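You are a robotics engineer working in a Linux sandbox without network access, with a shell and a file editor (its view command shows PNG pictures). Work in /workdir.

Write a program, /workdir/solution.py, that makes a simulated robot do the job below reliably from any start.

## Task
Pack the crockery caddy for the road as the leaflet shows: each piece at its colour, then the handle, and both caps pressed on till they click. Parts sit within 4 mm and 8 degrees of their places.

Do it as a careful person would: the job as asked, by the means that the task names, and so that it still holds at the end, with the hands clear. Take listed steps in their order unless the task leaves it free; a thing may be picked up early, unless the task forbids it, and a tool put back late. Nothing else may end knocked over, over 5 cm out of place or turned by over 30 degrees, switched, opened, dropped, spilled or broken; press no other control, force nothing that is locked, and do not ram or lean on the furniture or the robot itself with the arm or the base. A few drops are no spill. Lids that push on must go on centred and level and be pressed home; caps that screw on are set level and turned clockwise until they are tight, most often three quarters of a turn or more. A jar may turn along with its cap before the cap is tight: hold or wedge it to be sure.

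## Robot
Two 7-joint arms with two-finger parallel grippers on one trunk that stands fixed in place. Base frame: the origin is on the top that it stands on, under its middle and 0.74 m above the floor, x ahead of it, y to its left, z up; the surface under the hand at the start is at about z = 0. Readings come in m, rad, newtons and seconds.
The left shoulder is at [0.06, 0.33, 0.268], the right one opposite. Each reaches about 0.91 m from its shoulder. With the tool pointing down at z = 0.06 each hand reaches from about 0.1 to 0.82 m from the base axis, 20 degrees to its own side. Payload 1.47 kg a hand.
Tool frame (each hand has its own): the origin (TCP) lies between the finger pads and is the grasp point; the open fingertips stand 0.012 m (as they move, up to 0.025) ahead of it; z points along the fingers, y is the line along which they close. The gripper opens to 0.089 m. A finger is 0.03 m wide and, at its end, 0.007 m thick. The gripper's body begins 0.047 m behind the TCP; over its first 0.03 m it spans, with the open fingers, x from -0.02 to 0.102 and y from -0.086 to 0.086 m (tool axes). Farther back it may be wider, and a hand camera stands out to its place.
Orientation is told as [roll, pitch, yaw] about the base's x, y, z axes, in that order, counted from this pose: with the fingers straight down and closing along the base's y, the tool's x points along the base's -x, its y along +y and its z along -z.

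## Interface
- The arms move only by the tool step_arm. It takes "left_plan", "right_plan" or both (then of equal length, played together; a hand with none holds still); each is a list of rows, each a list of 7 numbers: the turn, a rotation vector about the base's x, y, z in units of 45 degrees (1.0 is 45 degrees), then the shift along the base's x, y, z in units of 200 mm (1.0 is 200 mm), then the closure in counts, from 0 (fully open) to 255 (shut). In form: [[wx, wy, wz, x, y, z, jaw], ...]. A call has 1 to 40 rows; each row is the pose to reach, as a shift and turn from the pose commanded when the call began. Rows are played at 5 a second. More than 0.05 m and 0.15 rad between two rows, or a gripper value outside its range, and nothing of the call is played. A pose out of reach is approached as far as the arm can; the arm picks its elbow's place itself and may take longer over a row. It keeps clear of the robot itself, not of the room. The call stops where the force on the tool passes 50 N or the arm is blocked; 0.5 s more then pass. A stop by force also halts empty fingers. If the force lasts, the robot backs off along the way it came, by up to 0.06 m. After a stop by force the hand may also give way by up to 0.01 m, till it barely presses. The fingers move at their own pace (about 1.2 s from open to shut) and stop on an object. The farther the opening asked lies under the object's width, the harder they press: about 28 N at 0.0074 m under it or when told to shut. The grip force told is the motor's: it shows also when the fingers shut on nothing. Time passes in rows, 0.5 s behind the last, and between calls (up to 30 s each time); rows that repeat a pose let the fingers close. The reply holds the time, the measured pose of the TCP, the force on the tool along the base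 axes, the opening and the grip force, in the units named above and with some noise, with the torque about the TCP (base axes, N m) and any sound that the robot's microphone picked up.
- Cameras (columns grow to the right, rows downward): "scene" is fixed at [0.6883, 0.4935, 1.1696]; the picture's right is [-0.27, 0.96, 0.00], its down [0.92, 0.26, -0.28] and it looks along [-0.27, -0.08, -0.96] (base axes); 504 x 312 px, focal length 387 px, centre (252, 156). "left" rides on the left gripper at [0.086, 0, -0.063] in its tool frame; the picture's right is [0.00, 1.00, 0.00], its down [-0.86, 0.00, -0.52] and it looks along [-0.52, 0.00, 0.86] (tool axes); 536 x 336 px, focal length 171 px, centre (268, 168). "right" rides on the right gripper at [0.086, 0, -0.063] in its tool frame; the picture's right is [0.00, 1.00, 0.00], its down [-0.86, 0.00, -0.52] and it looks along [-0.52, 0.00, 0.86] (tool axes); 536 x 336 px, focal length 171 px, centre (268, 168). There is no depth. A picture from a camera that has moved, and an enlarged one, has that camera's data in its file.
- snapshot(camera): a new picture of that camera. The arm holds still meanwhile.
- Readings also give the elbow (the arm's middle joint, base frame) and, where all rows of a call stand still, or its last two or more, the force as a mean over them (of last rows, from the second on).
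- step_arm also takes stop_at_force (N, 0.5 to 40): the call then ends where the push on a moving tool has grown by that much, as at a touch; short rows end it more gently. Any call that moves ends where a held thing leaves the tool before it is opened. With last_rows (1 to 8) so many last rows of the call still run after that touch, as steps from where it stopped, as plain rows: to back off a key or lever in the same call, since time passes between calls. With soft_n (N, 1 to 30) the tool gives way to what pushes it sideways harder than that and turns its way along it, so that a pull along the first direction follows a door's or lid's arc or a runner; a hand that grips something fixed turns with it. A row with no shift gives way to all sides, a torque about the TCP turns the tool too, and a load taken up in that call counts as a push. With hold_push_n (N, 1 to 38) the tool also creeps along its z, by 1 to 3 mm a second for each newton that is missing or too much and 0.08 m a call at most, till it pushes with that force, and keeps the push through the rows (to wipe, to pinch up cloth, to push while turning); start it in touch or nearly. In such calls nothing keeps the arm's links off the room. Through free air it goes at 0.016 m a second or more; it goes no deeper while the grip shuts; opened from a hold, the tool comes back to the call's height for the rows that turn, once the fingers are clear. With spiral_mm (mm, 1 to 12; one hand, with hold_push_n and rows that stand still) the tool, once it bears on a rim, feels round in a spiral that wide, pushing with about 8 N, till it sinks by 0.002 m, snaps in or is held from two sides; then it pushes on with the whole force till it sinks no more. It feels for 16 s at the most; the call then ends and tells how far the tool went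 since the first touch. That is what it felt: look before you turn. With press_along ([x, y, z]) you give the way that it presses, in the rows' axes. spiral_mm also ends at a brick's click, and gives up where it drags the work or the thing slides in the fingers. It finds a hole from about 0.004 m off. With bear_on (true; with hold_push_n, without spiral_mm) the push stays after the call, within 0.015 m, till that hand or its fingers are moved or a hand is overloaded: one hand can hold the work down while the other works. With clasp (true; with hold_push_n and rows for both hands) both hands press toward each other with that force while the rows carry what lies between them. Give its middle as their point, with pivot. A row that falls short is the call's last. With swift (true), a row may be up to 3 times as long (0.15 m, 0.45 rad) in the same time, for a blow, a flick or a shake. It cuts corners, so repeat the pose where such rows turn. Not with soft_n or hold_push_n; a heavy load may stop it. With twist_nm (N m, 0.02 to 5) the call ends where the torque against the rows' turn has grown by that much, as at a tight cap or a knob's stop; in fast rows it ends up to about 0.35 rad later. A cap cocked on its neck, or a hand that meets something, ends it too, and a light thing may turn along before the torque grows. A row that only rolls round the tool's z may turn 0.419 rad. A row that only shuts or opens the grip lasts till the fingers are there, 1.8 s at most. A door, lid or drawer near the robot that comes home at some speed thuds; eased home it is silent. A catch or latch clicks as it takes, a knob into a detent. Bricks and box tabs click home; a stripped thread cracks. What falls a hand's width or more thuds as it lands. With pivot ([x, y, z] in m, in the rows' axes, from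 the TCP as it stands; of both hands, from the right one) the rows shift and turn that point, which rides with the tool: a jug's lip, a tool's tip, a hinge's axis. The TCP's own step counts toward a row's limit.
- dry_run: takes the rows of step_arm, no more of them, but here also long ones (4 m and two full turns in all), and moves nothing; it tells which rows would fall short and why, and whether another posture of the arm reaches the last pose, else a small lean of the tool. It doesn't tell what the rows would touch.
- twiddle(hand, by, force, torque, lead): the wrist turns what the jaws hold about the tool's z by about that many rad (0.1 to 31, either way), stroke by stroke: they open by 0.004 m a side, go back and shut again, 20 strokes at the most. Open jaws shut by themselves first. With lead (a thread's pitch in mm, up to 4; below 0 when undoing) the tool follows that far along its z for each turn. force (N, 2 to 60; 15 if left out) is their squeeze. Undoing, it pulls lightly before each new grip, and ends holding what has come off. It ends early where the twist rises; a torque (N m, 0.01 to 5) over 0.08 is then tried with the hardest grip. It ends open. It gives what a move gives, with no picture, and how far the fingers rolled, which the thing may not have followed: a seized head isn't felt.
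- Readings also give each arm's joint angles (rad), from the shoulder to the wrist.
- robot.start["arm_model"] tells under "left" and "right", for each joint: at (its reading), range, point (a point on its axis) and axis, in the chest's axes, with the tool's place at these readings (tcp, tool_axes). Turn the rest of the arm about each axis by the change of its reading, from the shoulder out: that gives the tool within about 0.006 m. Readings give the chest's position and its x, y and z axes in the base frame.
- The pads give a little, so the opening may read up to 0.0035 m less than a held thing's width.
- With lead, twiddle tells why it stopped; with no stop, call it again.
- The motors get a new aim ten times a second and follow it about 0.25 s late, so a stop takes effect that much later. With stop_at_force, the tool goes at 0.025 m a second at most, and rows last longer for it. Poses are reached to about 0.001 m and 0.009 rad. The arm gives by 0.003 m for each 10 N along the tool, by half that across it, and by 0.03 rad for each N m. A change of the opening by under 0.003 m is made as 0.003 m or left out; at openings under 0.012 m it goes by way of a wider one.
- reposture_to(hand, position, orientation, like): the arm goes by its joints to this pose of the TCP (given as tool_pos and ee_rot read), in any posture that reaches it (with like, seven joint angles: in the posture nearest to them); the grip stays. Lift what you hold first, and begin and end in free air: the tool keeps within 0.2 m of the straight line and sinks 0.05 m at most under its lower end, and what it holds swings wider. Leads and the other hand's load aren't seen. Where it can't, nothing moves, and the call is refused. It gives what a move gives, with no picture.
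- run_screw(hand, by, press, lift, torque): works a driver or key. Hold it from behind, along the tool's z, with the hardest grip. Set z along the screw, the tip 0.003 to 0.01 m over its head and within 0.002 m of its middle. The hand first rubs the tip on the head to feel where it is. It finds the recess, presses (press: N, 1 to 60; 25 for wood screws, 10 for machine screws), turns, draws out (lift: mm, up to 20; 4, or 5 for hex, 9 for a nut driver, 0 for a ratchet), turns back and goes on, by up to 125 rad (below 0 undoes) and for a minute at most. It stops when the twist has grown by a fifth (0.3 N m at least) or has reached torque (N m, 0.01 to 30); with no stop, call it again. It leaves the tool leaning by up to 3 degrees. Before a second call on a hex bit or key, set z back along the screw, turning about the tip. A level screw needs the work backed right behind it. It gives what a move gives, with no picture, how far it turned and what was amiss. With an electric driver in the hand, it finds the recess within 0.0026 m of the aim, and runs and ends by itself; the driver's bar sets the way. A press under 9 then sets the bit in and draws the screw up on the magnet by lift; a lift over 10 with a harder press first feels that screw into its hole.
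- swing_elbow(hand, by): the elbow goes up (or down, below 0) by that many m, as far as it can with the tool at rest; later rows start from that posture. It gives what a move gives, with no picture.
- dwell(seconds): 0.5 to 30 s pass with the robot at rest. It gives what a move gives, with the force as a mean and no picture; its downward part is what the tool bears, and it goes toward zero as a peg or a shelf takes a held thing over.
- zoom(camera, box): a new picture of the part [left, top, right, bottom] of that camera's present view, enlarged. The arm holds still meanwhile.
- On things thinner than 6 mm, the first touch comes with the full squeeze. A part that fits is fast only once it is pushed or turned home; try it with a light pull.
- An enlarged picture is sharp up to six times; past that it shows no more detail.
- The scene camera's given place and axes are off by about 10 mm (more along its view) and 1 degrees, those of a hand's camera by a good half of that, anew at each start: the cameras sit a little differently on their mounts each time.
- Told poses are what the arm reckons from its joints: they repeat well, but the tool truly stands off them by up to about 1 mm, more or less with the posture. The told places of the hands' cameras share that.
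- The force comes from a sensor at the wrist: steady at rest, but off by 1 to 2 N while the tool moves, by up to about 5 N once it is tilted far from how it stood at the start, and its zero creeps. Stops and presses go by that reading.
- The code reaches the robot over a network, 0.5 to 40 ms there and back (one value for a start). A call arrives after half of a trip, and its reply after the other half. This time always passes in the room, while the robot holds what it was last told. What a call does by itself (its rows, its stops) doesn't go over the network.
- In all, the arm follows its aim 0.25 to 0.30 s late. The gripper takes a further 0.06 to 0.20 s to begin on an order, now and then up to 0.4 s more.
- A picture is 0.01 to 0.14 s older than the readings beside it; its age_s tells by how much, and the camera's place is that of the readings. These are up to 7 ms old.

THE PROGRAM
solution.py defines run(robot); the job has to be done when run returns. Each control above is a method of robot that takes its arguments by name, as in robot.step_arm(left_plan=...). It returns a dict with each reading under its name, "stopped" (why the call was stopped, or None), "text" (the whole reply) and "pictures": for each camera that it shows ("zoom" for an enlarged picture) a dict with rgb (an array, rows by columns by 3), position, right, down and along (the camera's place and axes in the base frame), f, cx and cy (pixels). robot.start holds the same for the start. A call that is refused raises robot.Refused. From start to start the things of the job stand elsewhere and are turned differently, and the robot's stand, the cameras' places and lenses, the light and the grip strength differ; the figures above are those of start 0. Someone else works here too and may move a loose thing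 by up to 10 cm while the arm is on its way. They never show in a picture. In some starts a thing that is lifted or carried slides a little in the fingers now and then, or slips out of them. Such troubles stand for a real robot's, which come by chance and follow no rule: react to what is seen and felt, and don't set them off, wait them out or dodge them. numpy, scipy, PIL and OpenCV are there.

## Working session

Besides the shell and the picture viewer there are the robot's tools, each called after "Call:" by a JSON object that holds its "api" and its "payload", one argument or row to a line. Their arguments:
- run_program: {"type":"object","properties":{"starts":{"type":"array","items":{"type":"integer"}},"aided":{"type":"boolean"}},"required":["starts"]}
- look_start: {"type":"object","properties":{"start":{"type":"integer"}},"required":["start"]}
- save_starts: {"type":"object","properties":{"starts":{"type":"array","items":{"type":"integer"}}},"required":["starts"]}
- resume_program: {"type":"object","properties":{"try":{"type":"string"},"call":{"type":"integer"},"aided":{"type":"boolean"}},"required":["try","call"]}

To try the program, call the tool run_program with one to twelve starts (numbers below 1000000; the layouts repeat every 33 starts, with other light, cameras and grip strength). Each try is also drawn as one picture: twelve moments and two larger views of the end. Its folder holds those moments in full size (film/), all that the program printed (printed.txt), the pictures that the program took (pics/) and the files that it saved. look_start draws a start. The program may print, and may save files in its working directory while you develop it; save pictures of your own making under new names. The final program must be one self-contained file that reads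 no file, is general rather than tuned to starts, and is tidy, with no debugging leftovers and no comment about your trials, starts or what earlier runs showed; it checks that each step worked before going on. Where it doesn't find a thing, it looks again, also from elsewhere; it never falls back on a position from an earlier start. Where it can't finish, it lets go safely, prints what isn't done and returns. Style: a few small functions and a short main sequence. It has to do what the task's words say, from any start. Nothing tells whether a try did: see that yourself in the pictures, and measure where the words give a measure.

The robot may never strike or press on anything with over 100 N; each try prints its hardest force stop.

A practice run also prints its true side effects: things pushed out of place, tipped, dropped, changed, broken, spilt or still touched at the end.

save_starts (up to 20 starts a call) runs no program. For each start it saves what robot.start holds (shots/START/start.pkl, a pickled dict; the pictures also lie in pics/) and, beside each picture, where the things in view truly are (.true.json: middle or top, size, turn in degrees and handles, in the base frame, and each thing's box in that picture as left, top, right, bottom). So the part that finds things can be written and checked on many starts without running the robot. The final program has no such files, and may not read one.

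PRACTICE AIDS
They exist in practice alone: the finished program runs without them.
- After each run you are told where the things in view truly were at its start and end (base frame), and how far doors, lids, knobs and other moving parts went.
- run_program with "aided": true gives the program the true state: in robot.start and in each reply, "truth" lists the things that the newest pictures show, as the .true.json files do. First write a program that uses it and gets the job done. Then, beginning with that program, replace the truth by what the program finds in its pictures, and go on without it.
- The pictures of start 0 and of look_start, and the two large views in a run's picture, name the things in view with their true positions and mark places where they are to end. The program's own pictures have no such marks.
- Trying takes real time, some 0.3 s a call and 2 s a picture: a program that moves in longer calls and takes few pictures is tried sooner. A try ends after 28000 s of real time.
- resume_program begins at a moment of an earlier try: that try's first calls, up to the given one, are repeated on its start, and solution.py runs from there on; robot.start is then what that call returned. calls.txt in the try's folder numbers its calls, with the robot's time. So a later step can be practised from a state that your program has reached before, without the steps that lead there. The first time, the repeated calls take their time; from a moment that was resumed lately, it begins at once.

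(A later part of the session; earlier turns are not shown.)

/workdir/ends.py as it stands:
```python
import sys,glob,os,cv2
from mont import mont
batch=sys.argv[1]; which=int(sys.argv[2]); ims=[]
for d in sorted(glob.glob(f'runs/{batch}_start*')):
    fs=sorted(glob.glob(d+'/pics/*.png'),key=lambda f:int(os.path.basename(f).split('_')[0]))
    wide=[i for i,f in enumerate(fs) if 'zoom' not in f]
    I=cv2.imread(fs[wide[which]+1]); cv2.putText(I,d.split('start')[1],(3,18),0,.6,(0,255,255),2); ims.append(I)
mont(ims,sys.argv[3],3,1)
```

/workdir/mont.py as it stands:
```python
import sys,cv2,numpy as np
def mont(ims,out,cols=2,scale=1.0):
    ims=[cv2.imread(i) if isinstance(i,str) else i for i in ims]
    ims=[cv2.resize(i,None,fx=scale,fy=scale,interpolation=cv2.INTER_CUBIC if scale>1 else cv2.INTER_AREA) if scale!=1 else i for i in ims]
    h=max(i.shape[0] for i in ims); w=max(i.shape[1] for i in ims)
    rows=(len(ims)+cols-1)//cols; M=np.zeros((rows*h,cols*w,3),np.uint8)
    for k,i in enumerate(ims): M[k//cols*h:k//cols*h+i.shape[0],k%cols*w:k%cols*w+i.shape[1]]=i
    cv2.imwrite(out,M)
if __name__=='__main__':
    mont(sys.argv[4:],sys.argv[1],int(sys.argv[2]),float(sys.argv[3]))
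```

View /workdir/runs/031_start2006/film.png

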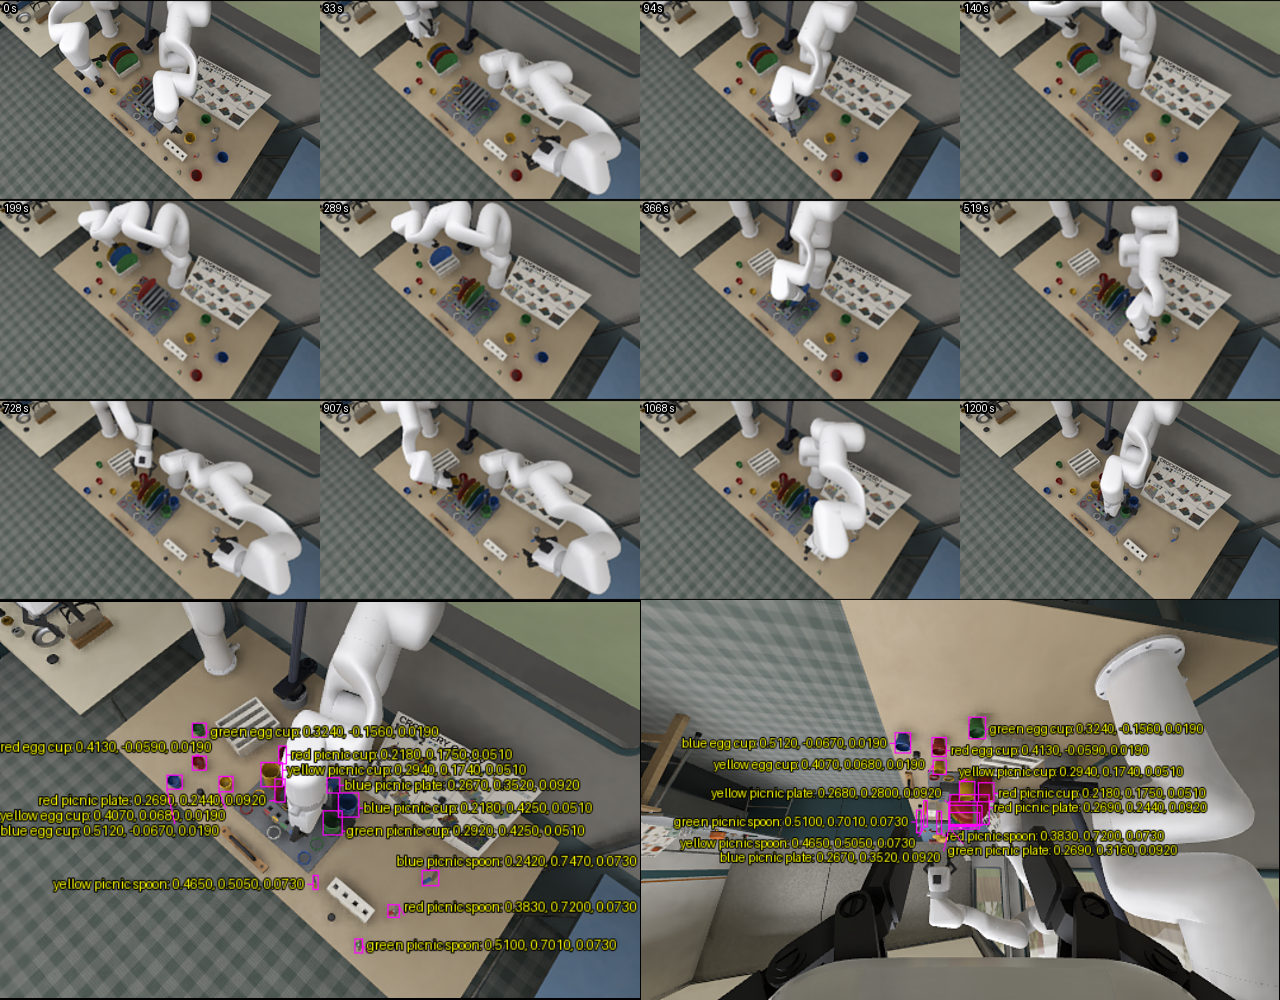

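```bash
cd /workdir && cat src/f_cell.py
```

```text
# ---------------------------------------------------------------- the work

LOOKOUTS = dict(right=[((.36, -.12, .28), -2.9, .1), ((.30, .10, .28), -4.5, 0), ((.33, .20, .28), -3.0, -.2),
                       ((.28, .22, .28), -1.4, .35), ((.27, .12, .28), .2, 0), ((.25, -.05, .30), -1.5, .2)],
                left=[((.28, .72, .32), -1.57, .2), ((.42, .62, .30), -3.14, 0), ((.38, .47, .30), -4.7, 0),
                      ((.40, .18, .30), -4.7, 0), ((.42, 0, .30), -3.6, 0), ((.43, .30, .28), -3.14, 0),
                      ((.38, .42, .30), -1.3, 0)])
CHECKS = [LOOKOUTS["left"][k] for k in (3, 5, 6)]
TILES = ([20, 0, 288, 168], [248, 0, 516, 168], [134, 110, 402, 278])
GRIPPED = (.002, .002, .002, 1e-5, 1e-5, 1e-5)  # how far a held thing may be off, in the level tool's frame
SLID = (.0002, .001, .006, 1e-5, 1e-5, 1e-5)
TILTED = (.0005, .001, .006, .05, .08, .01)
IN_SEAT = (.004, .004, .002, .07, .07, .1)      # and a standing thing, in its own
IN_SLOT = (.004, .004, .002, 1e-5, .07, .1)     # a plate's roll does not show
EDGE_ON = (.004, 1e-5, .0002, 1e-5, .001, .1)   # seen from its edge, a plate only shows a shift across
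ASKEW = (.03, .03, .003, 1e-5, .05, .5)         # a plate that has been moved may stand higher or lean otherwise
NUDGED = (.002, .002, .001, 1e-5, 1e-5, .005)   # the caddy, about the place that is aimed at
# A plate is led down its slot's wall with its foot toward that wall, so that it stays upright.
TO_WALL = frame((0, -.0027, .033), (-.03, 0, 0)) @ frame((0, 0, -.033))
NEAR = .05      # the hand looks from this far above its grasp
GIVE, SINK = .00015, .0003      # how far the arm gives for each newton, sideways and along the tool
AROUND = (-.13, -.13, .13, .13)     # where a thing that has been moved is looked for first
TRIES, PATIENCE = 4, 5     # how often one move is tried, and how often a thing may give trouble
TAPS = lathe((.0009, 0), n=6), lathe((.0018, 0), n=12), lathe((.0027, 0), n=18)     # where to feel for a hole
PRESSES = [Grip((0, np.copysign(.014, lean) * np.cos(lean), CAP_TOP + .014 * np.sin(abs(lean))), 0, 0, 0, (-lean,))
           for lean in (.17, -.17, .34, -.34, .5, -.5)]     # with the edge of the shut fingertips


class Cell:
    """The robot, and what it knows of the things on the table."""

    def __init__(self, robot):
        self.robot = robot
        self.arms = [Arm(robot, side) for side in LOOKOUTS]
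        self.arms[0].other, self.arms[1].other = self.arms[::-1]
        self.arm = self.arms[1]     # the one at work; the other is parked
        self.steps = steps()
        self.plates, *_, (self.salt,), (self.handle,), self.caps = self.steps
        self.caddy, self.rack = Thing("caddy", caddy()), Thing("plate rack", RACK)
        self.parts = [thing for step in self.steps for thing in step]
        self.pieces = [thing for step in self.steps[1:-2] for thing in step]    # these can be set aside
        self.sought = [Thing("leaflet", leaflet()), Thing("spoon stand", stand())] + self.parts
        self.table = self.held = self.grip = self.hold = self.origin = self.bias = None
        self.surveys = 0

    def blockers(self, *but):
        things = [thing for thing in [self.caddy, self.rack] + self.sought if thing.pose is not None and thing not in but]
        return [CLAMP] + [arm.foot for arm in self.arms] + [planes for thing in things for planes in thing.solids()]

    def loose(self):
        return [thing for thing in self.parts if thing.pose is not None and not thing.packed]

    def strays(self):
        """The things that have fallen, and a cap that is left perched on its pin."""
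        return [thing for thing in self.loose() if thing.has_fallen or thing in self.caps and thing.pose[2, 3] > SHOULDER]

    def goal(self, thing):
        return self.caddy.pose @ (TO_WALL @ thing.seat if thing in self.plates else thing.seat)

    def place(self, thing, pose):
        """Takes note of where a thing is; what is packed goes with the caddy."""
        for part in self.parts:
            if thing is self.caddy and part.packed:
                part.pose = pose @ inv(thing.pose) @ part.pose
        thing.pose = pose

    def plan(self, thing, goal, without=()):
        return plan_take(self.arms, thing, goal, self.blockers(thing, *without), self.arm)

    # ------------------------------------------------------------ getting about

    def outline(self):
        """Points on the hand and on what it holds, in the tool frame."""
        if not self.held:
            return hand_points(self.arm.opening)
        return np.r_[hand_points(self.grip.width), apply(inv(self.hold), self.held.shape.bulk)]

    def is_holding(self):
        return self.held is not None and self.arm.width > max(self.grip.width / 2, self.grip.width - .006)

    def check_hold(self):
        if self.held and not self.is_holding():
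            raise Trouble("it slipped out of the fingers")

    def rise(self, height=None):
        """Goes straight up, gently at first, to this height or else clear of everything."""
        arm, start = self.arm, self.arm.pose
        up = TRAVEL - apply(start, self.outline())[:, 2].min() if height is None else height - start[2, 3]
        stopped = up > 0 and (arm.move(lifted(start, min(up, .03)), stride=.01) or up > .03 and arm.move(lifted(start, up)))
        self.check_hold()
        if stopped:
            raise Trouble("the hand was stopped on its way up")

    def travel(self, posture, height=None):
        """Goes to the posture over everything; or, given a height, keeps low and ends about that high under it."""
        arm, points, solids = self.arm, self.outline(), self.blockers(self.held) + surroundings(self.arm)
        low = height and low_route(arm, posture, height, points, solids, self.table)
        note("  low", [int(1000 * apply(tool, points)[:, 2].min()) for tool in arm.forward(np.array(low))[0]] if low else None) if height else 0
        self.rise(arm.forward(low[0][None])[0][0, 2, 3] if low else None)
        for stop in low[1:] if low else high_route(arm, posture, points, solids):
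            stopped = arm.swing(stop)
            self.check_hold()
            if stopped:
                raise Trouble("the arm was stopped on its way")

    def use(self, arm):
        if arm is not self.arm:
            self.travel(self.arm.parked)
            self.arm = arm

    # ------------------------------------------------------------ looking

    def look(self, *subjects, boxes=()):
        """A picture from the working hand, and enlargements of these boxes and sets of points."""
        arm = self.arm
        wide = View(self.robot.snapshot(camera=arm.side)["pictures"][arm.side], arm, True)
        boxes = list(boxes) + [wide.box_round(points) for points in subjects if wide.shows(points) > .1]
        return [wide] + [View(self.robot.zoom(camera=arm.side, box=b)["pictures"]["zoom"], arm, False) for b in boxes]

    def tour(self, arm, lookouts, *subjects, boxes=(), aside=0):
        views = []
        self.use(arm)
        for at, yaw, tilt in lookouts:
            pose = tool_pose(np.add(at, (.03 * aside, 0, .04 * aside)), yaw + .3 * aside, tilt)
            try:
                self.travel(arm.posture(pose[None])[0][0])
            except Trouble as trouble:
                print("a lookout is out of reach:", trouble)
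            views += self.look(*subjects, boxes=boxes)
        return views

    def calibrate(self, arm, views):
        """Sets the camera's colours by the table, and its place on the hand by the caddy."""
        balance(arm, views)
        outlines = self.caddy.shape.outlines
        for pose in candidates(self.caddy.shape, [view for view in views if view.wide], WORKSPACE, []):
            pose = fit(outlines, pose, views, reaches=(.02, .015) + COARSE, arm=arm)
            if support(outlines, pose, views) > FOUND:
                for view in views:
                    view.develop()
                return pose
            arm.mount = np.eye(4)
        raise Trouble("the caddy is not to be seen")

    def is_there(self, thing, views, slack=IN_SEAT):
        """Whether the pictures show the thing near where it is known to be; if so, that is corrected."""
        if thing.pose is None:
            return False
        shape, blockers = thing.shape, self.blockers(thing)
        pose = fit(shape.outlines, thing.pose, views, blockers, np.minimum(shape.slack, slack), COARSE[1:])
        score = support(shape.outlines, pose, views, blockers)
        note("  there", thing.name, (pose[:3, 3] - thing.pose[:3, 3]) * 1000, score)
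        if score > FOUND:
            self.place(thing, pose)
        return score > FOUND

    def survey(self):
        """Finds all things from the lookouts of both hands, which differ from one survey to the next."""
        views, first, aside = [], self.caddy.pose is None, self.surveys % 2
        self.surveys += 1
        for arm in self.arms:
            own = self.tour(arm, LOOKOUTS[arm.side], boxes=TILES, aside=aside)
            found = self.calibrate(arm, own) if first else None
            views += own
        if first:
            self.caddy.pose, self.table = found, table_extent(views)
        else:
            self.find_again(self.caddy, views, self.table)
        lost = [thing for thing in self.sought if not thing.packed and not self.is_there(thing, views)]
        for thing in lost:
            thing.pose = None
        for thing in lost:
            pose, score = search(thing.shape, views, self.blockers(), self.table)
            if not first and thing.shape.falls is not None:
                for fallen in search_fallen(thing.shape, views, self.blockers(), self.table):
                    note("  fallen", thing.name, score, fallen[1], fallen[0][:3, 2:].T)
                    pose, score = fallen if fallen[1] > score + .08 else (pose, score)
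            thing.pose = pose if score > FOUND else None
            note("  search", thing.name, None if pose is None else pose[:3, 3], score) if not first or score < .38 else 0
        plates = np.array([thing.pose for thing in self.plates if self.is_there(thing, views)])    # they hide one another
        if self.rack.pose is None and len(plates):
            self.rack.pose = frame(plates[:, :3, 3].mean(0) * (1, 1, 0), (0, 0, np.arctan2(*plates[0, 1::-1, 0])))

    def find_again(self, thing, views, area):
        """If the thing is in plain view but no longer where it was, finds it within the area; tells if it did."""
        shape, blockers = thing.shape, self.blockers(thing, *[part for part in self.parts if part.packed and thing is self.caddy])
        if not is_missing(shape, thing.pose, views, blockers):
            return False
        before = support(shape.outlines, thing.pose, views, blockers, .002)
        pose, score = search(shape, views, blockers, area)
        note("  doubt", thing.name, before, score, None if pose is None else (pose - thing.pose)[:3, 3] * 1000)
        if score > FOUND + before:
            self.place(thing, pose)
        return score > FOUND + before

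    def notice_changes(self, views):
        """Whether any loose thing near the hand has been moved; if so, it is found anew."""
        near = [thing for thing in [self.caddy] + self.sought[1:] if thing.pose is not None and not thing.packed
                and not thing.has_fallen and thing is not self.held and norm((thing.pose - self.arm.pose)[:2, 3]) < .3]
        changed = [thing for thing in near if self.find_again(thing, views, np.tile(thing.pose[:2, 3], 2) + AROUND)]
        if any(thing in self.plates for thing in changed):    # one picture does not place a plate well
            raise Trouble("a plate is not where it was")
        return bool(changed)

    def make_sure(self, thing, views):
        """Checks by close pictures that the thing is where and as it was thought to be."""
        if not self.is_there(thing, views, EDGE_ON if thing in self.plates else IN_SEAT):
            thing.pose = None
            raise Trouble("it is not where it was")
        if thing is self.salt and (thing.has_fallen or thing.troubles):     # from afar, its two ends look alike
            turned = end_for_end(thing.shape, thing.pose, views, self.blockers(thing))
            if turned is not None:
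                thing.pose = turned
                raise Trouble("it is the other way round")

    def has_slid(self, *places):
        """Corrects the hold where the pictures from all these places agree on that; tells if it changed much."""
        arm, shape = self.arm, self.held.shape
        places = [[view.corrected(arm.pose @ self.bias @ inv(view.tool)) for view in views] for views in places]
        fingers = [solid(apply(arm.pose, np.r_[block])) for block in hand_blocks(arm.width)[:3]]

        def scores(pose):
            return np.array([support(shape.outlines, pose, views, fingers) for views in places])

        pose = before = arm.pose @ inv(self.hold)
        for slack, drops, turns in [(SLID, np.arange(5) * .006, [0]), (TILTED, [0, .006], [0, -.1, .1])]:
            starts = [lifted(arm.pose @ spin("y", turn) @ inv(arm.pose) @ pose, -drop) for drop in drops for turn in turns]
            fits = [fit(shape.outlines, start, sum(places, []), fingers, slack, FINE, level(arm.pose)) for start in starts]
            seen = max(fits, key=lambda seen: scores(seen).min())
            note("  hold", apply(seen - before, np.zeros((1, 3)))[0] * 1000, np.degrees(norm(offset(seen, before)[1])), scores(pose), scores(seen), "TAKEN" * int((scores(seen) > scores(pose) + .12).all()))
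            if (scores(seen) > scores(pose) + .12).all():
                pose = seen
        self.hold = inv(pose) @ arm.pose
        return norm(offset(before, pose)[1]) > .05

    # ------------------------------------------------------------ handling

    def reach(self, thing, spot):
        """Brings the open fingers just above the thing, to take it to the spot or else to its place."""
        for _ in range(3):
            way = self.plan(thing, self.goal(thing) if spot is None else spot)
            if not way:
                raise Trouble("there is no room to take it")
            note(thing.name, way.cost, way.arm.side, "tilt", np.degrees(np.arcsin((thing.pose @ way.hold)[2, 0])))
            self.use(way.arm)
            self.travel(way.posture)
            if self.notice_changes(self.look(boxes=TILES)):
                continue
            self.arm.opening = way.grip.opening
            if self.arm.move(backed(thing.pose @ way.hold, NEAR), stop_at_force=8):
                raise Trouble("the hand met something")
            views = self.look(thing.points)
            if not self.notice_changes(views):
                self.make_sure(thing, views)
                return way
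            self.rise()
        raise Trouble("things keep moving")

    def take(self, thing, spot=None):
        """Grips the thing."""
        way = self.reach(thing, spot)
        arm, grip = way.arm, way.grip
        arm.move(backed(thing.pose @ way.hold, NEAR - .008))
< truncated lines 266-298 >
...        continue
            stopped = arm.move(lifted(goal @ self.hold, thing.entry + .016), stop_at_force=6)
            self.check_hold()
            thing.pose = arm.pose @ inv(self.hold)
            low = self.look(np.r_[thing.points, apply(goal, thing.shape.points)])
            tilted = thing not in self.plates and self.origin[2, 2] > .98 and self.has_slid(high[:2], low)
            if not tilted and not stopped:
                return low
        raise Trouble("it does not get near its place")

    def aim(self, views):
        """Corrects the caddy's pose by close pictures of the held thing's ring or slot."""
        thing, outlines = self.held, self.caddy.shape.outlines
        thing.pose, mouth = self.arm.pose @ inv(self.hold), lifted(self.goal(thing), thing.entry)
        for view in views:
            for points, _ in thing.shape.outlines:
                view.blank(apply(thing.pose, points), .002)
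        seen = fit(outlines, self.caddy.pose, views, self.blockers(), NUDGED, FINE, about=frame(mouth[:3, 3]))
        shift = ((seen - self.caddy.pose) @ thing.seat)[:3, 3]
        note("  caddy", shift * 1000, support(outlines, seen, views, self.blockers()))
        self.place(self.caddy, frame(shift * (1, 1, 0)) @ self.caddy.pose)

    def is_in(self, home):
        self.check_hold()
        return (self.arm.pose - home)[2, 3] < min(.6 * self.held.entry, .016)

    def lower(self, home):
        """Goes straight down till the held thing bears."""
        self.arm.move(frame(np.r_[(self.arm.pose - home)[:2, 3], -.002]) @ home, stride=.002, stop_at_force=4)
        note("  down", (self.arm.pose - home)[:3, 3] * 1000, self.arm.force)

    def sinks_in(self, home):
        """Lowers the held thing, letting a bevel lead it aside; tells whether it went into its place."""
        arm = self.arm
        arm.stay()
        free = arm.force
        self.lower(home)
        if self.is_in(home):
            return True
        for _ in range(10):
            push = arm.force - free
            arm.play([np.r_[1.5 * GIVE * push[:2], max(SINK * (push[2] - 5), -.001)]] * 3)
            note("  ease", (arm.pose - home)[:3, 3] * 1000, arm.force - free)
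            if self.is_in(home):
                self.lower(home)
                return self.is_in(home)
        arm.play([(0, 0, SINK * (arm.force - free)[2])] * 3)
        return False

    def feel_for_hole(self):
        """Taps lightly round where the held thing bears, until it meets nothing."""
        arm, up = self.arm, np.array([0, 0, .0015])
        arm.play([up] * 3)
        free, taps = arm.force[2], np.vstack(TAPS)
        for shift in np.diff(taps, axis=0, prepend=0):
            arm.play([shift] * 2 + [shift - 2 * up] * 3)
            note("  tap", shift * 1000, arm.pose[:3, 3] * 1000, arm.force)
            if arm.force[2] < free + 1.5:
                return
            arm.play([2 * up] * 2)

    def insert(self):
        """Lowers the held thing into its place, feeling for the way in where it has to."""
        arm, thing = self.arm, self.held
        for _ in range(TRIES):
            views = self.carry()
            if thing.seat[2, 3] < SHOULDER:
                self.aim(views)
            home = self.goal(thing) @ self.hold
            arm.move(lifted(home, (arm.pose - home)[2, 3]))
            if self.sinks_in(home):
                return
            self.feel_for_hole()
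            if self.sinks_in(home):
                return
        raise Trouble("it does not go into its place")

    def release(self, pose):
        """Lets go of the held thing, which stands at this pose."""
        self.held.pose, self.held = pose, None
        self.arm.grip(self.grip.loose)
        self.rise()

    def set_down(self, spot):
        self.carry(spot)
        home = lifted(spot @ self.hold, -.003)
        self.arm.move(lifted(home, (self.arm.pose - home)[2, 3]))
        if not self.sinks_in(home):
            raise Trouble("something is in the way of setting it down")
        self.release(spot)

    def press(self, cap):
        """Presses the cap down with the shut fingertips, harder and harder, till it clicks."""
        way = self.plan(replace(cap, grips=PRESSES), cap.pose, [cap])
        if not way:
            raise Trouble("there is no room to press it")
        note("press", way.cost, way.arm.side, np.degrees(np.arcsin((cap.pose @ way.hold)[2, 0])))
        arm = way.arm
        self.use(arm)
        arm.clicked = False
        arm.grip(0)
        self.travel(way.posture)
        arm.move(lifted(cap.pose @ way.hold, .008), stop_at_force=5)
        free = arm.force
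        for _ in range(20):
            push = arm.force - free
            if arm.clicked or arm.play([np.r_[GIVE * push[:2], -.0015]] * 3):
                break
            note("  push", (arm.pose - cap.pose @ way.hold)[:3, 3] * 1000, arm.force - free, arm.clicked)
        self.rise()
        if not arm.clicked:
            raise Trouble("it does not click")

    def pack(self, thing):
        self.take(thing)
        self.arm.clicked = False
        self.insert()
        self.release(self.goal(thing))
        if thing in self.caps and not self.arm.clicked:
            self.press(thing)
        thing.packed = True

    def cost_later(self, thing, pose):
        """What it will cost to pack the thing from this pose, once those before it are in the caddy."""
        before = self.parts[:self.parts.index(thing)]
        packed = [planes for part in before for planes in replace(part, pose=self.goal(part)).solids()]
        for gone, extra in [(before, 0), (self.parts, 20)]:     # other things may have to be moved as well
            way = plan_take(self.arms, replace(thing, pose=pose), self.goal(thing), self.blockers(thing, *gone) + packed, self.arm)
            if way:
                return way.cost + extra
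        return np.inf

    def cost_to_stand(self, thing, pose):
        """What it will cost to stand the thing up where it lies at this pose, and to pack it from there."""
        if np.isinf(crowding(self.blockers(thing), apply(pose[None], thing.shape.bulk), .01, 1)):
            return np.inf
        for upright in frame(apply(pose, thing.shape.middle)[0] * (1, 1, 0)) @ thing.shape.stances:
            way = self.plan(replace(thing, pose=pose), upright, [thing])
            if way and np.isfinite(self.cost_later(thing, upright)):
                return way.cost / 2
        return np.inf

    def best_spot(self, thing, attitudes, cost):
        """A free spot to which the thing can be brought in one of these attitudes, and from which it costs little."""
        least, best = np.inf, None
        for spot in free_spots(self.blockers(*[thing] * int(thing.has_fallen)), self.table, self.caddy.pose[:3, 3]):
            for pose in spot @ attitudes:
                if least > ROOMY and self.plan(thing, pose):
                    least, best = min((least, best), (cost(thing, pose), pose), key=lambda pair: pair[0])
        return best

    def spot_for(self, thing):
        """A free spot to stand the thing on, or else, if it has fallen, one to lay it on; or None."""
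        spot = None
        if thing not in self.plates and not thing.is_askew:
            spot = self.best_spot(thing, thing.shape.stances, self.cost_later)
        if spot is None and thing.has_fallen:
            spot = self.best_spot(thing, ROUND[::2] @ thing.shape.falls[0] @ spin("z", roll_of(thing.pose)), self.cost_to_stand)
        return spot

    def in_way(self, thing):
        """What has to go before the thing can be taken, the farthest first: loose things near it, or else packed ones too."""
        goal = thing.pose if thing.has_fallen else self.goal(thing)
        for packed in ([], [piece for piece in self.pieces if piece.packed and thing in self.pieces]):
            others = [other for other in self.loose() + packed if other is not thing]
            others.sort(key=lambda other: min(norm((other.middle - end)[:2]) for end in (thing.middle, goal[:3, 3])))
            for count in range(5):
                way = self.plan(thing, goal, others[:count])
                if way and way.cost < CRAMPED:
                    return others[:count][::-1]
        return []

    def set_aside(self, thing, spot):
        note("ASIDE", thing.name, spot[:2, 3], spot[:3, 2])
        fallen, thing.packed = thing.has_fallen, False
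        self.take(thing, spot)
        self.set_down(spot)
        if fallen:
            thing.pose = None
            self.survey()

    def let_go(self):
        """Sets down what the hand may still hold right where it is, and gets the hand clear."""
        arm = self.arm
        with suppress(Trouble):
            arm.stay()
            if self.is_holding():
                arm.move(lifted(arm.pose, -arm.pose[2, 3]), stop_at_force=4)
            self.held = None
            if arm.opening == 0 and arm.width > .001:
                arm.grip(min(round(arm.width + .01, 3), WIDEST))
            self.rise()

    def recover(self):
        """Puts back what the hand still holds, and looks at everything anew."""
        thing = self.held
        with suppress(Trouble):
            if self.is_holding():
                self.set_down(self.origin)
        if self.held:
            thing.pose = self.goal(thing)   # it may have fallen right into its place
        self.let_go()
        self.survey()
        if thing and thing.pose is not None and thing not in self.caps:
            thing.packed = norm(apply(thing.pose - self.goal(thing), thing.shape.middle)) < .006

    def sits_right(self, thing, views, step):
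        """Measures a packed thing against its place, closely if it is of this step; takes note of where it is if wrong."""
        shape, seat, blockers = thing.shape, self.caddy.pose @ thing.seat, self.blockers(thing)
        seen = fit(shape.outlines, self.goal(thing), views, blockers, IN_SLOT if thing in self.plates else IN_SEAT, COARSE[1:])
        before, score = (support(shape.outlines, pose, views, blockers) for pose in (seat, seen))
        off, lean = norm(apply(seen - seat, shape.middle)), abs(seen[2, 0])
        note("  seated", thing.name, apply(seen - seat, shape.middle)[0] * 1000, np.degrees(offset(seat, seen)[1]), before, score) if thing in self.plates or off > .002 else 0
        if thing in step and step is self.plates and thing.troubles < 2:
            near = off < .0032 and lean < .047
        else:
            near = off < (.004 if thing in step else .007) or score < before + .15
        turned = None if shape.doubts is None else twisted(shape, seat, views, blockers)
        if turned is not None:
            seen, near = turned, False
        if near and score > FOUND / 2:
            return True
        thing.pose = seen
        return False

    def inspect(self, step):
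        """Looks at the caddy from three sides after a step; unpacks what does not sit right and can still be taken."""
        views = self.tour(self.arms[1], CHECKS, self.caddy.points, *[thing.points for thing in step])
        self.is_there(self.caddy, views)
        for thing in self.parts:
            if thing.packed and not self.sits_right(thing, views, step):
                note("MISPLACED", thing.name)
                print(f"{thing.name}: it does not sit right")
                if thing not in self.caps and (thing in step or not self.handle.packed):
                    thing.packed, thing.troubles = False, thing.troubles + 1


def attempt(cell, action, thing, *arguments):
    """Does something with a thing; if that goes wrong, says so and gets ready to go on."""
    try:
        action(thing, *arguments)
    except Trouble as trouble:
        note("TROUBLE", thing.name, trouble)
        print(f"{thing.name}: {trouble}")
        thing.troubles += 1
        cell.recover()


def move_one(cell, things):
    """Sets aside the first of these things that can be moved; tells whether there is one."""
    for thing in things:
        spot = cell.spot_for(thing)
        if spot is not None:
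            attempt(cell, cell.set_aside, thing, spot)
            return True
    return False


def pack_one(cell, things):
    """Packs the first of these things that can be taken; tells whether there is one."""
    for thing in things:
        if thing.pose is not None and not thing.has_fallen and cell.plan(thing, cell.goal(thing)):
            attempt(cell, cell.pack, thing)
            return True
    return False


def make_room(cell, thing):
    """Sets aside what keeps the thing from being packed, or else the thing itself; tells whether anything could be moved."""
    moves = 0
    while moves < TRIES and thing.pose is not None and move_one(cell, cell.in_way(thing)[:1]):
        moves += 1
    return moves > 0 or thing.pose is not None and move_one(cell, [thing])


def clear_corners(cell):
    """Stands elsewhere the things that could not be reached once the caddy fills up."""
    for thing in cell.loose():
        if thing in cell.loose() and thing not in cell.plates and np.isinf(cell.cost_later(thing, thing.pose)):
            move_one(cell, [thing])


def pack_next(cell, left):
    """Stands up what has gone astray, or packs one of these things, or makes room for the first, or looks for it."""
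    if move_one(cell, [thing for thing in cell.strays() if thing.troubles <= PATIENCE]) or pack_one(cell, left):
        return
    if make_room(cell, left[0]):
        pack_one(cell, left[:1])
    else:
        note("TROUBLE", left[0].name, "not seen" if left[0].pose is None else "no room")
        print(f"{left[0].name}: it is not to be seen, or there is no room to take it")
        left[0].troubles += 1
        for thing in cell.strays():     # something else may have been taken for it
            thing.pose = None
        cell.survey()


def do_step(cell, step):
    """Packs the things of a step, and checks that they and those before them sit right."""
    due = cell.parts[:cell.parts.index(step[-1]) + 1]
    for _ in range(3 * len(step) + 2 * PATIENCE):
        left = [thing for thing in due if not thing.packed]
        if any(thing.troubles > PATIENCE for thing in left):
            break
        pack_next(cell, left)
        if all(thing.packed for thing in due):
            cell.inspect(step)
        if all(thing.packed for thing in due):
            return
    raise Trouble("a step could not be finished")


def run(robot):
    cell = Cell(robot)
    try:
        for arm in cell.arms:
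            arm.move(lifted(arm.pose, max(0, .37 - arm.pose[2, 3])))
        cell.survey()
        if any(thing.pose is None for thing in cell.sought):
            cell.survey()
        clear_corners(cell)
        for step in cell.steps:
            do_step(cell, step)
        cell.travel(cell.arm.parked)
    except (Trouble, robot.Refused) as trouble:
        print(trouble)
        cell.let_go()
    print("not done:", ", ".join(thing.name for thing in cell.parts if not thing.packed) or "nothing")
```

```bash
cd /workdir && export OMP_NUM_THREADS=1 && (timeout 55 python -u measure.py 031 > v/m031.txt 2>&1 &) ; timeout 25 python ends.py 031 -1 v/a.png; cmp solution.py runs/031_start2030/solution.py && echo "solution.py is the one run"; for i in $(seq 50); do pgrep -f "measure.py 031" >/dev/null || break; sleep 1; done; cat v/m031.txt
```

```text
solution.py is the one run
2000 0.73 rp 0.8mm 0.3° s0.7 | yp 4.0mm 1.1° s0.7 | gp 1.8mm 1.4° s0.6 | bp 2.4mm 0.7° s0.8 | sp 1.0mm 1.1° s0.7 | h 2.8mm 1.6° s0.6 | rc 1.1mm(z+0.6) 1.0° s0.8 | lc 1.5mm(z+0.5) 0.8° s0.8
2003 0.71 rp 2.4mm 0.3° s0.8 | yp 2.6mm 0.6° s0.8 | gp 1.3mm 1.1° s0.8 | bp 2.4mm 1.2° s0.8 | sp 0.8mm 1.0° s0.7 | h 1.1mm 0.9° s0.6 | rc 1.0mm(z+0.7) 1.0° s0.8 | lc 1.3mm(z+0.8) 0.7° s0.8
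2006 0.83 rp 1.4mm 0.9° s0.7 | yp 2.9mm 1.7° s0.7 | gp 1.4mm 1.3° s0.8 | bp 1.5mm 0.2° s0.8 | sp 12.3mm 6.2° s0.3 | h 34.3mm 23.5° s0.2 | rc 7.5mm(z-2.8) 1.5° s0.2 | lc 21.3mm(z-10.4) 11.3° s0.3
2009 0.70 rp 1.0mm 0.2° s0.7 | yp 2.7mm 1.0° s0.7 | gp 1.3mm 0.7° s0.7 | bp 2.6mm 0.4° s0.8 | sp 1.7mm 0.5° s0.7 | h 1.6mm 0.6° s0.6 | rc 1.5mm(z+0.5) 1.0° s0.9 | lc 1.3mm(z+0.0) 1.0° s0.8
2012 0.71 rp 1.3mm 0.3° s0.7 | yp 1.0mm 0.6° s0.7 | gp 1.2mm 1.5° s0.7 | bp 2.1mm 0.4° s0.8 | sp 1.3mm 0.3° s0.6 | h 2.1mm 1.4° s0.6 | rc 1.4mm(z+0.9) 1.1° s0.8 | lc 1.6mm(z+0.2) 1.0° s0.8
2015 0.76 rp 1.5mm 0.4° s0.7 | yp 2.2mm 0.4° s0.8 | gp 2.4mm 1.7° s0.7 | bp 2.1mm 0.5° s0.8 | sp 1.1mm 0.7° s0.7 | h 3.6mm 2.1° s0.6 | rc 2.0mm(z+1.4) 1.5° s0.9 | lc 2.0mm(z+0.8) 1.0° s0.7
2018 0.70 rp 1.7mm 0.5° s0.7 | yp 1.3mm 0.4° s0.7 | gp 1.4mm 1.9° s0.7 | bp 2.0mm 0.2° s0.8 | sp 1.1mm 0.6° s0.6 | h 1.3mm 1.1° s0.6 | rc 0.9mm(z-0.2) 0.5° s0.9 | lc 0.7mm(z-0.4) 0.9° s0.8
2021 0.75 rp 1.4mm 0.3° s0.7 | yp 2.6mm 0.3° s0.8 | gp 1.0mm 1.5° s0.7 | bp 1.9mm 0.1° s0.8 | sp 0.9mm 1.3° s0.7 | h 2.4mm 1.5° s0.7 | rc 0.9mm(z+0.6) 0.3° s0.9 | lc 1.3mm(z+0.1) 0.8° s0.8
2024 0.74 rp 1.4mm 0.8° s0.7 | yp 2.5mm 0.6° s0.8 | gp 2.1mm 1.8° s0.7 | bp 2.0mm 0.4° s0.8 | sp 0.5mm 1.0° s0.7 | h 1.4mm 0.7° s0.6 | rc 0.6mm(z+0.5) 1.3° s0.8 | lc 1.3mm(z+0.2) 0.7° s0.7
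```

View /workdir/v/a.png

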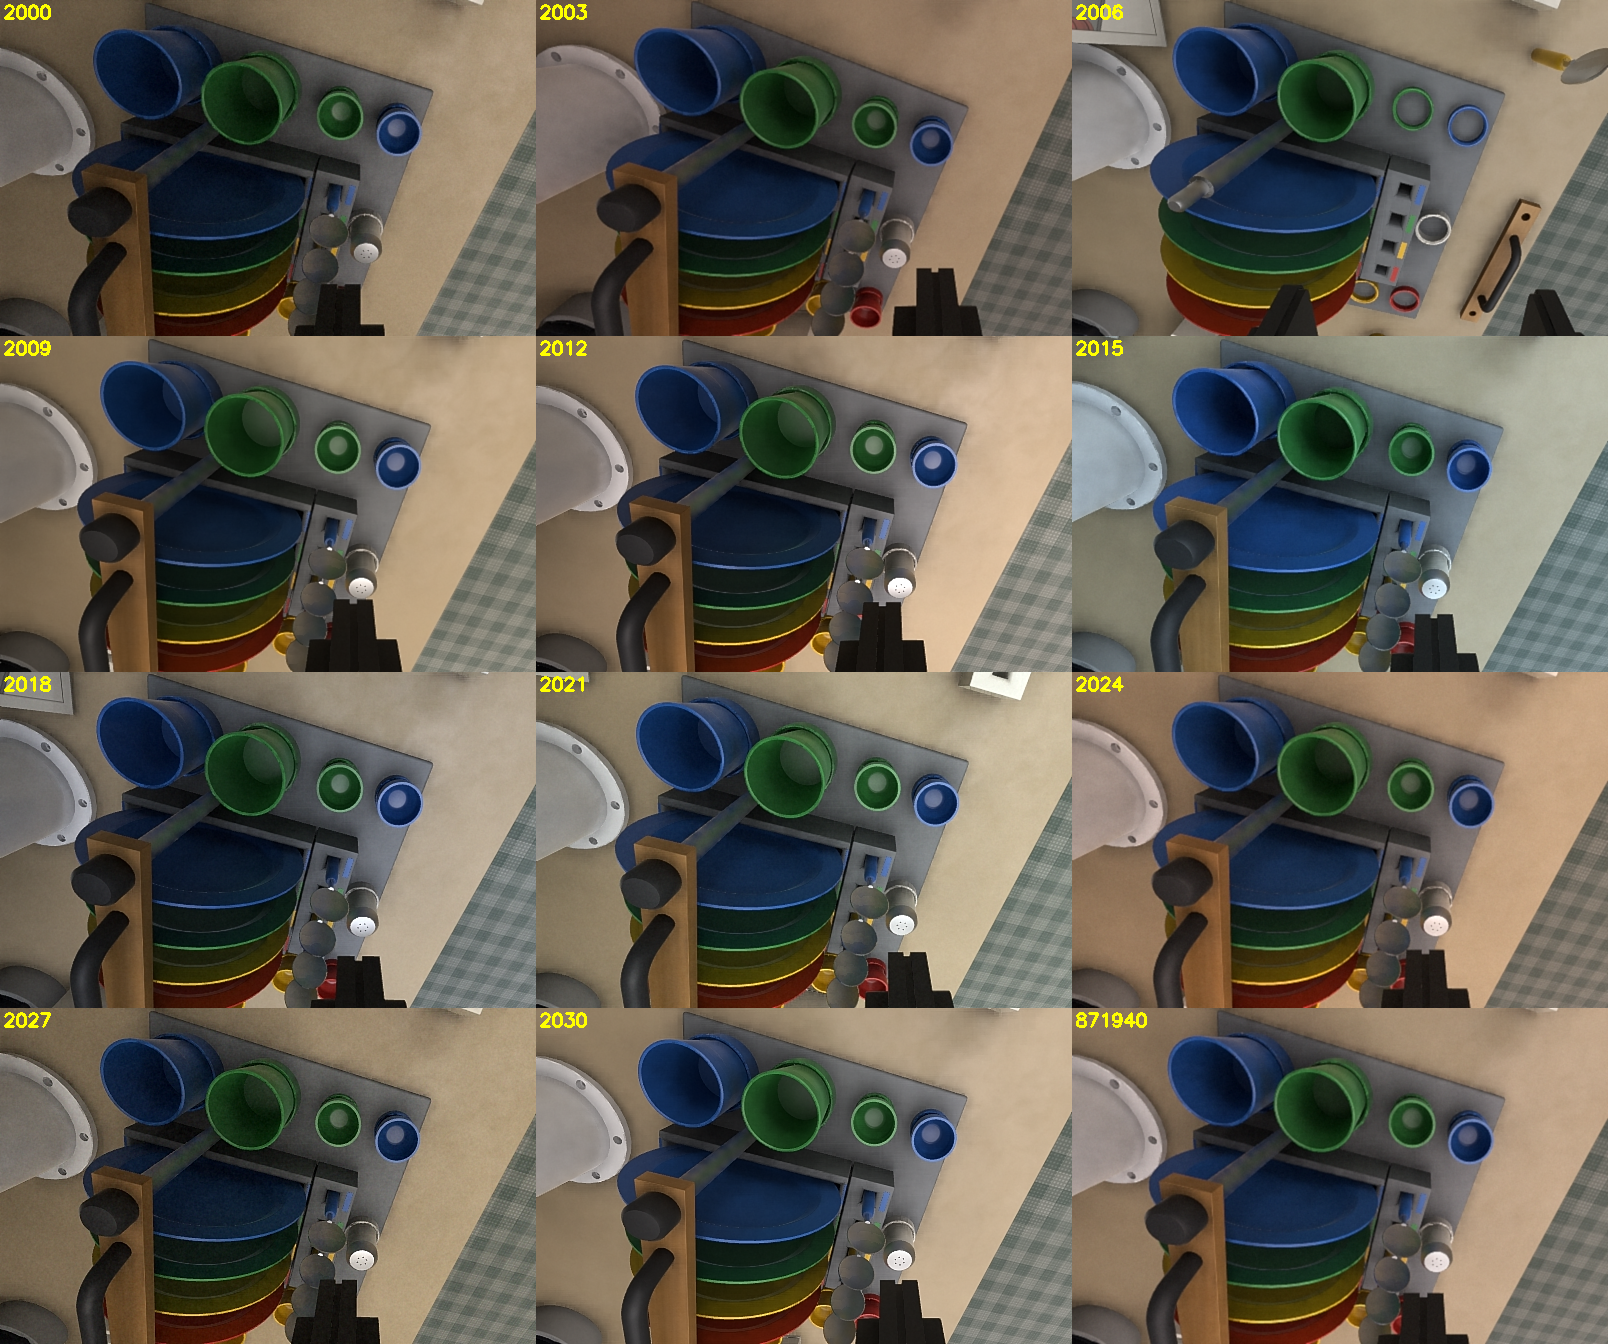

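```bash
cd /workdir && export OMP_NUM_THREADS=1 && sed 's/sorted(/(lambda runs: sorted(runs)[-3:])(/;' measure.py > measure_last.py && grep -n "sorted" measure.py; timeout 40 python -u measure_last.py 031
```

```text
7:    fs=sorted(glob.glob(d+'/pics/*.png'),key=lambda f:int(os.path.basename(f).split('_')[0]))
16:for d in sorted(glob.glob(f'runs/{sys.argv[1]}_start*')):
Traceback (most recent call last):
  File "/workdir/measure_last.py", line 17, in <module>
    c=Cell(types.SimpleNamespace(start=S)); arm=c.arms[1]; V=views_of(d,arm); balance(arm,V)
                                                             ~~~~~~~~^^^^^^^
  File "/workdir/measure_last.py", line 7, in views_of
    fs=(lambda runs: sorted(runs)[-3:])(glob.glob(d+'/pics/*.png'),key=lambda f:int(os.path.basename(f).split('_')[0]))
TypeError: views_of.<locals>.<lambda>() got an unexpected keyword argument 'key'
```

```bash
cd /workdir && export OMP_NUM_THREADS=1 && sed "16s/)):/))[-3:]:/" measure.py > measure_last.py && timeout 40 python -u measure_last.py 031
```

```text
2027 0.75 rp 0.8mm 0.4° s0.7 | yp 3.0mm 0.9° s0.8 | gp 1.8mm 1.6° s0.7 | bp 2.6mm 0.6° s0.8 | sp 0.8mm 0.8° s0.7 | h 2.5mm 1.8° s0.6 | rc 1.5mm(z+0.7) 0.7° s0.9 | lc 1.9mm(z+0.5) 1.0° s0.8
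2030 0.78 rp 0.7mm 0.4° s0.7 | yp 2.0mm 0.4° s0.8 | gp 1.1mm 1.4° s0.7 | bp 1.9mm 0.5° s0.8 | sp 0.5mm 0.5° s0.7 | h 2.3mm 0.4° s0.6 | rc 1.4mm(z+0.9) 1.0° s0.8 | lc 1.6mm(z+0.4) 0.9° s0.8
1940 0.76 rp 1.3mm 0.4° s0.7 | yp 2.5mm 0.5° s0.8 | gp 0.8mm 1.7° s0.7 | bp 1.9mm 0.6° s0.8 | sp 0.8mm 1.2° s0.7 | h 2.5mm 1.4° s0.6 | rc 1.5mm(z+0.8) 1.5° s0.8 | lc 1.7mm(z-0.2) 0.9° s0.8
```

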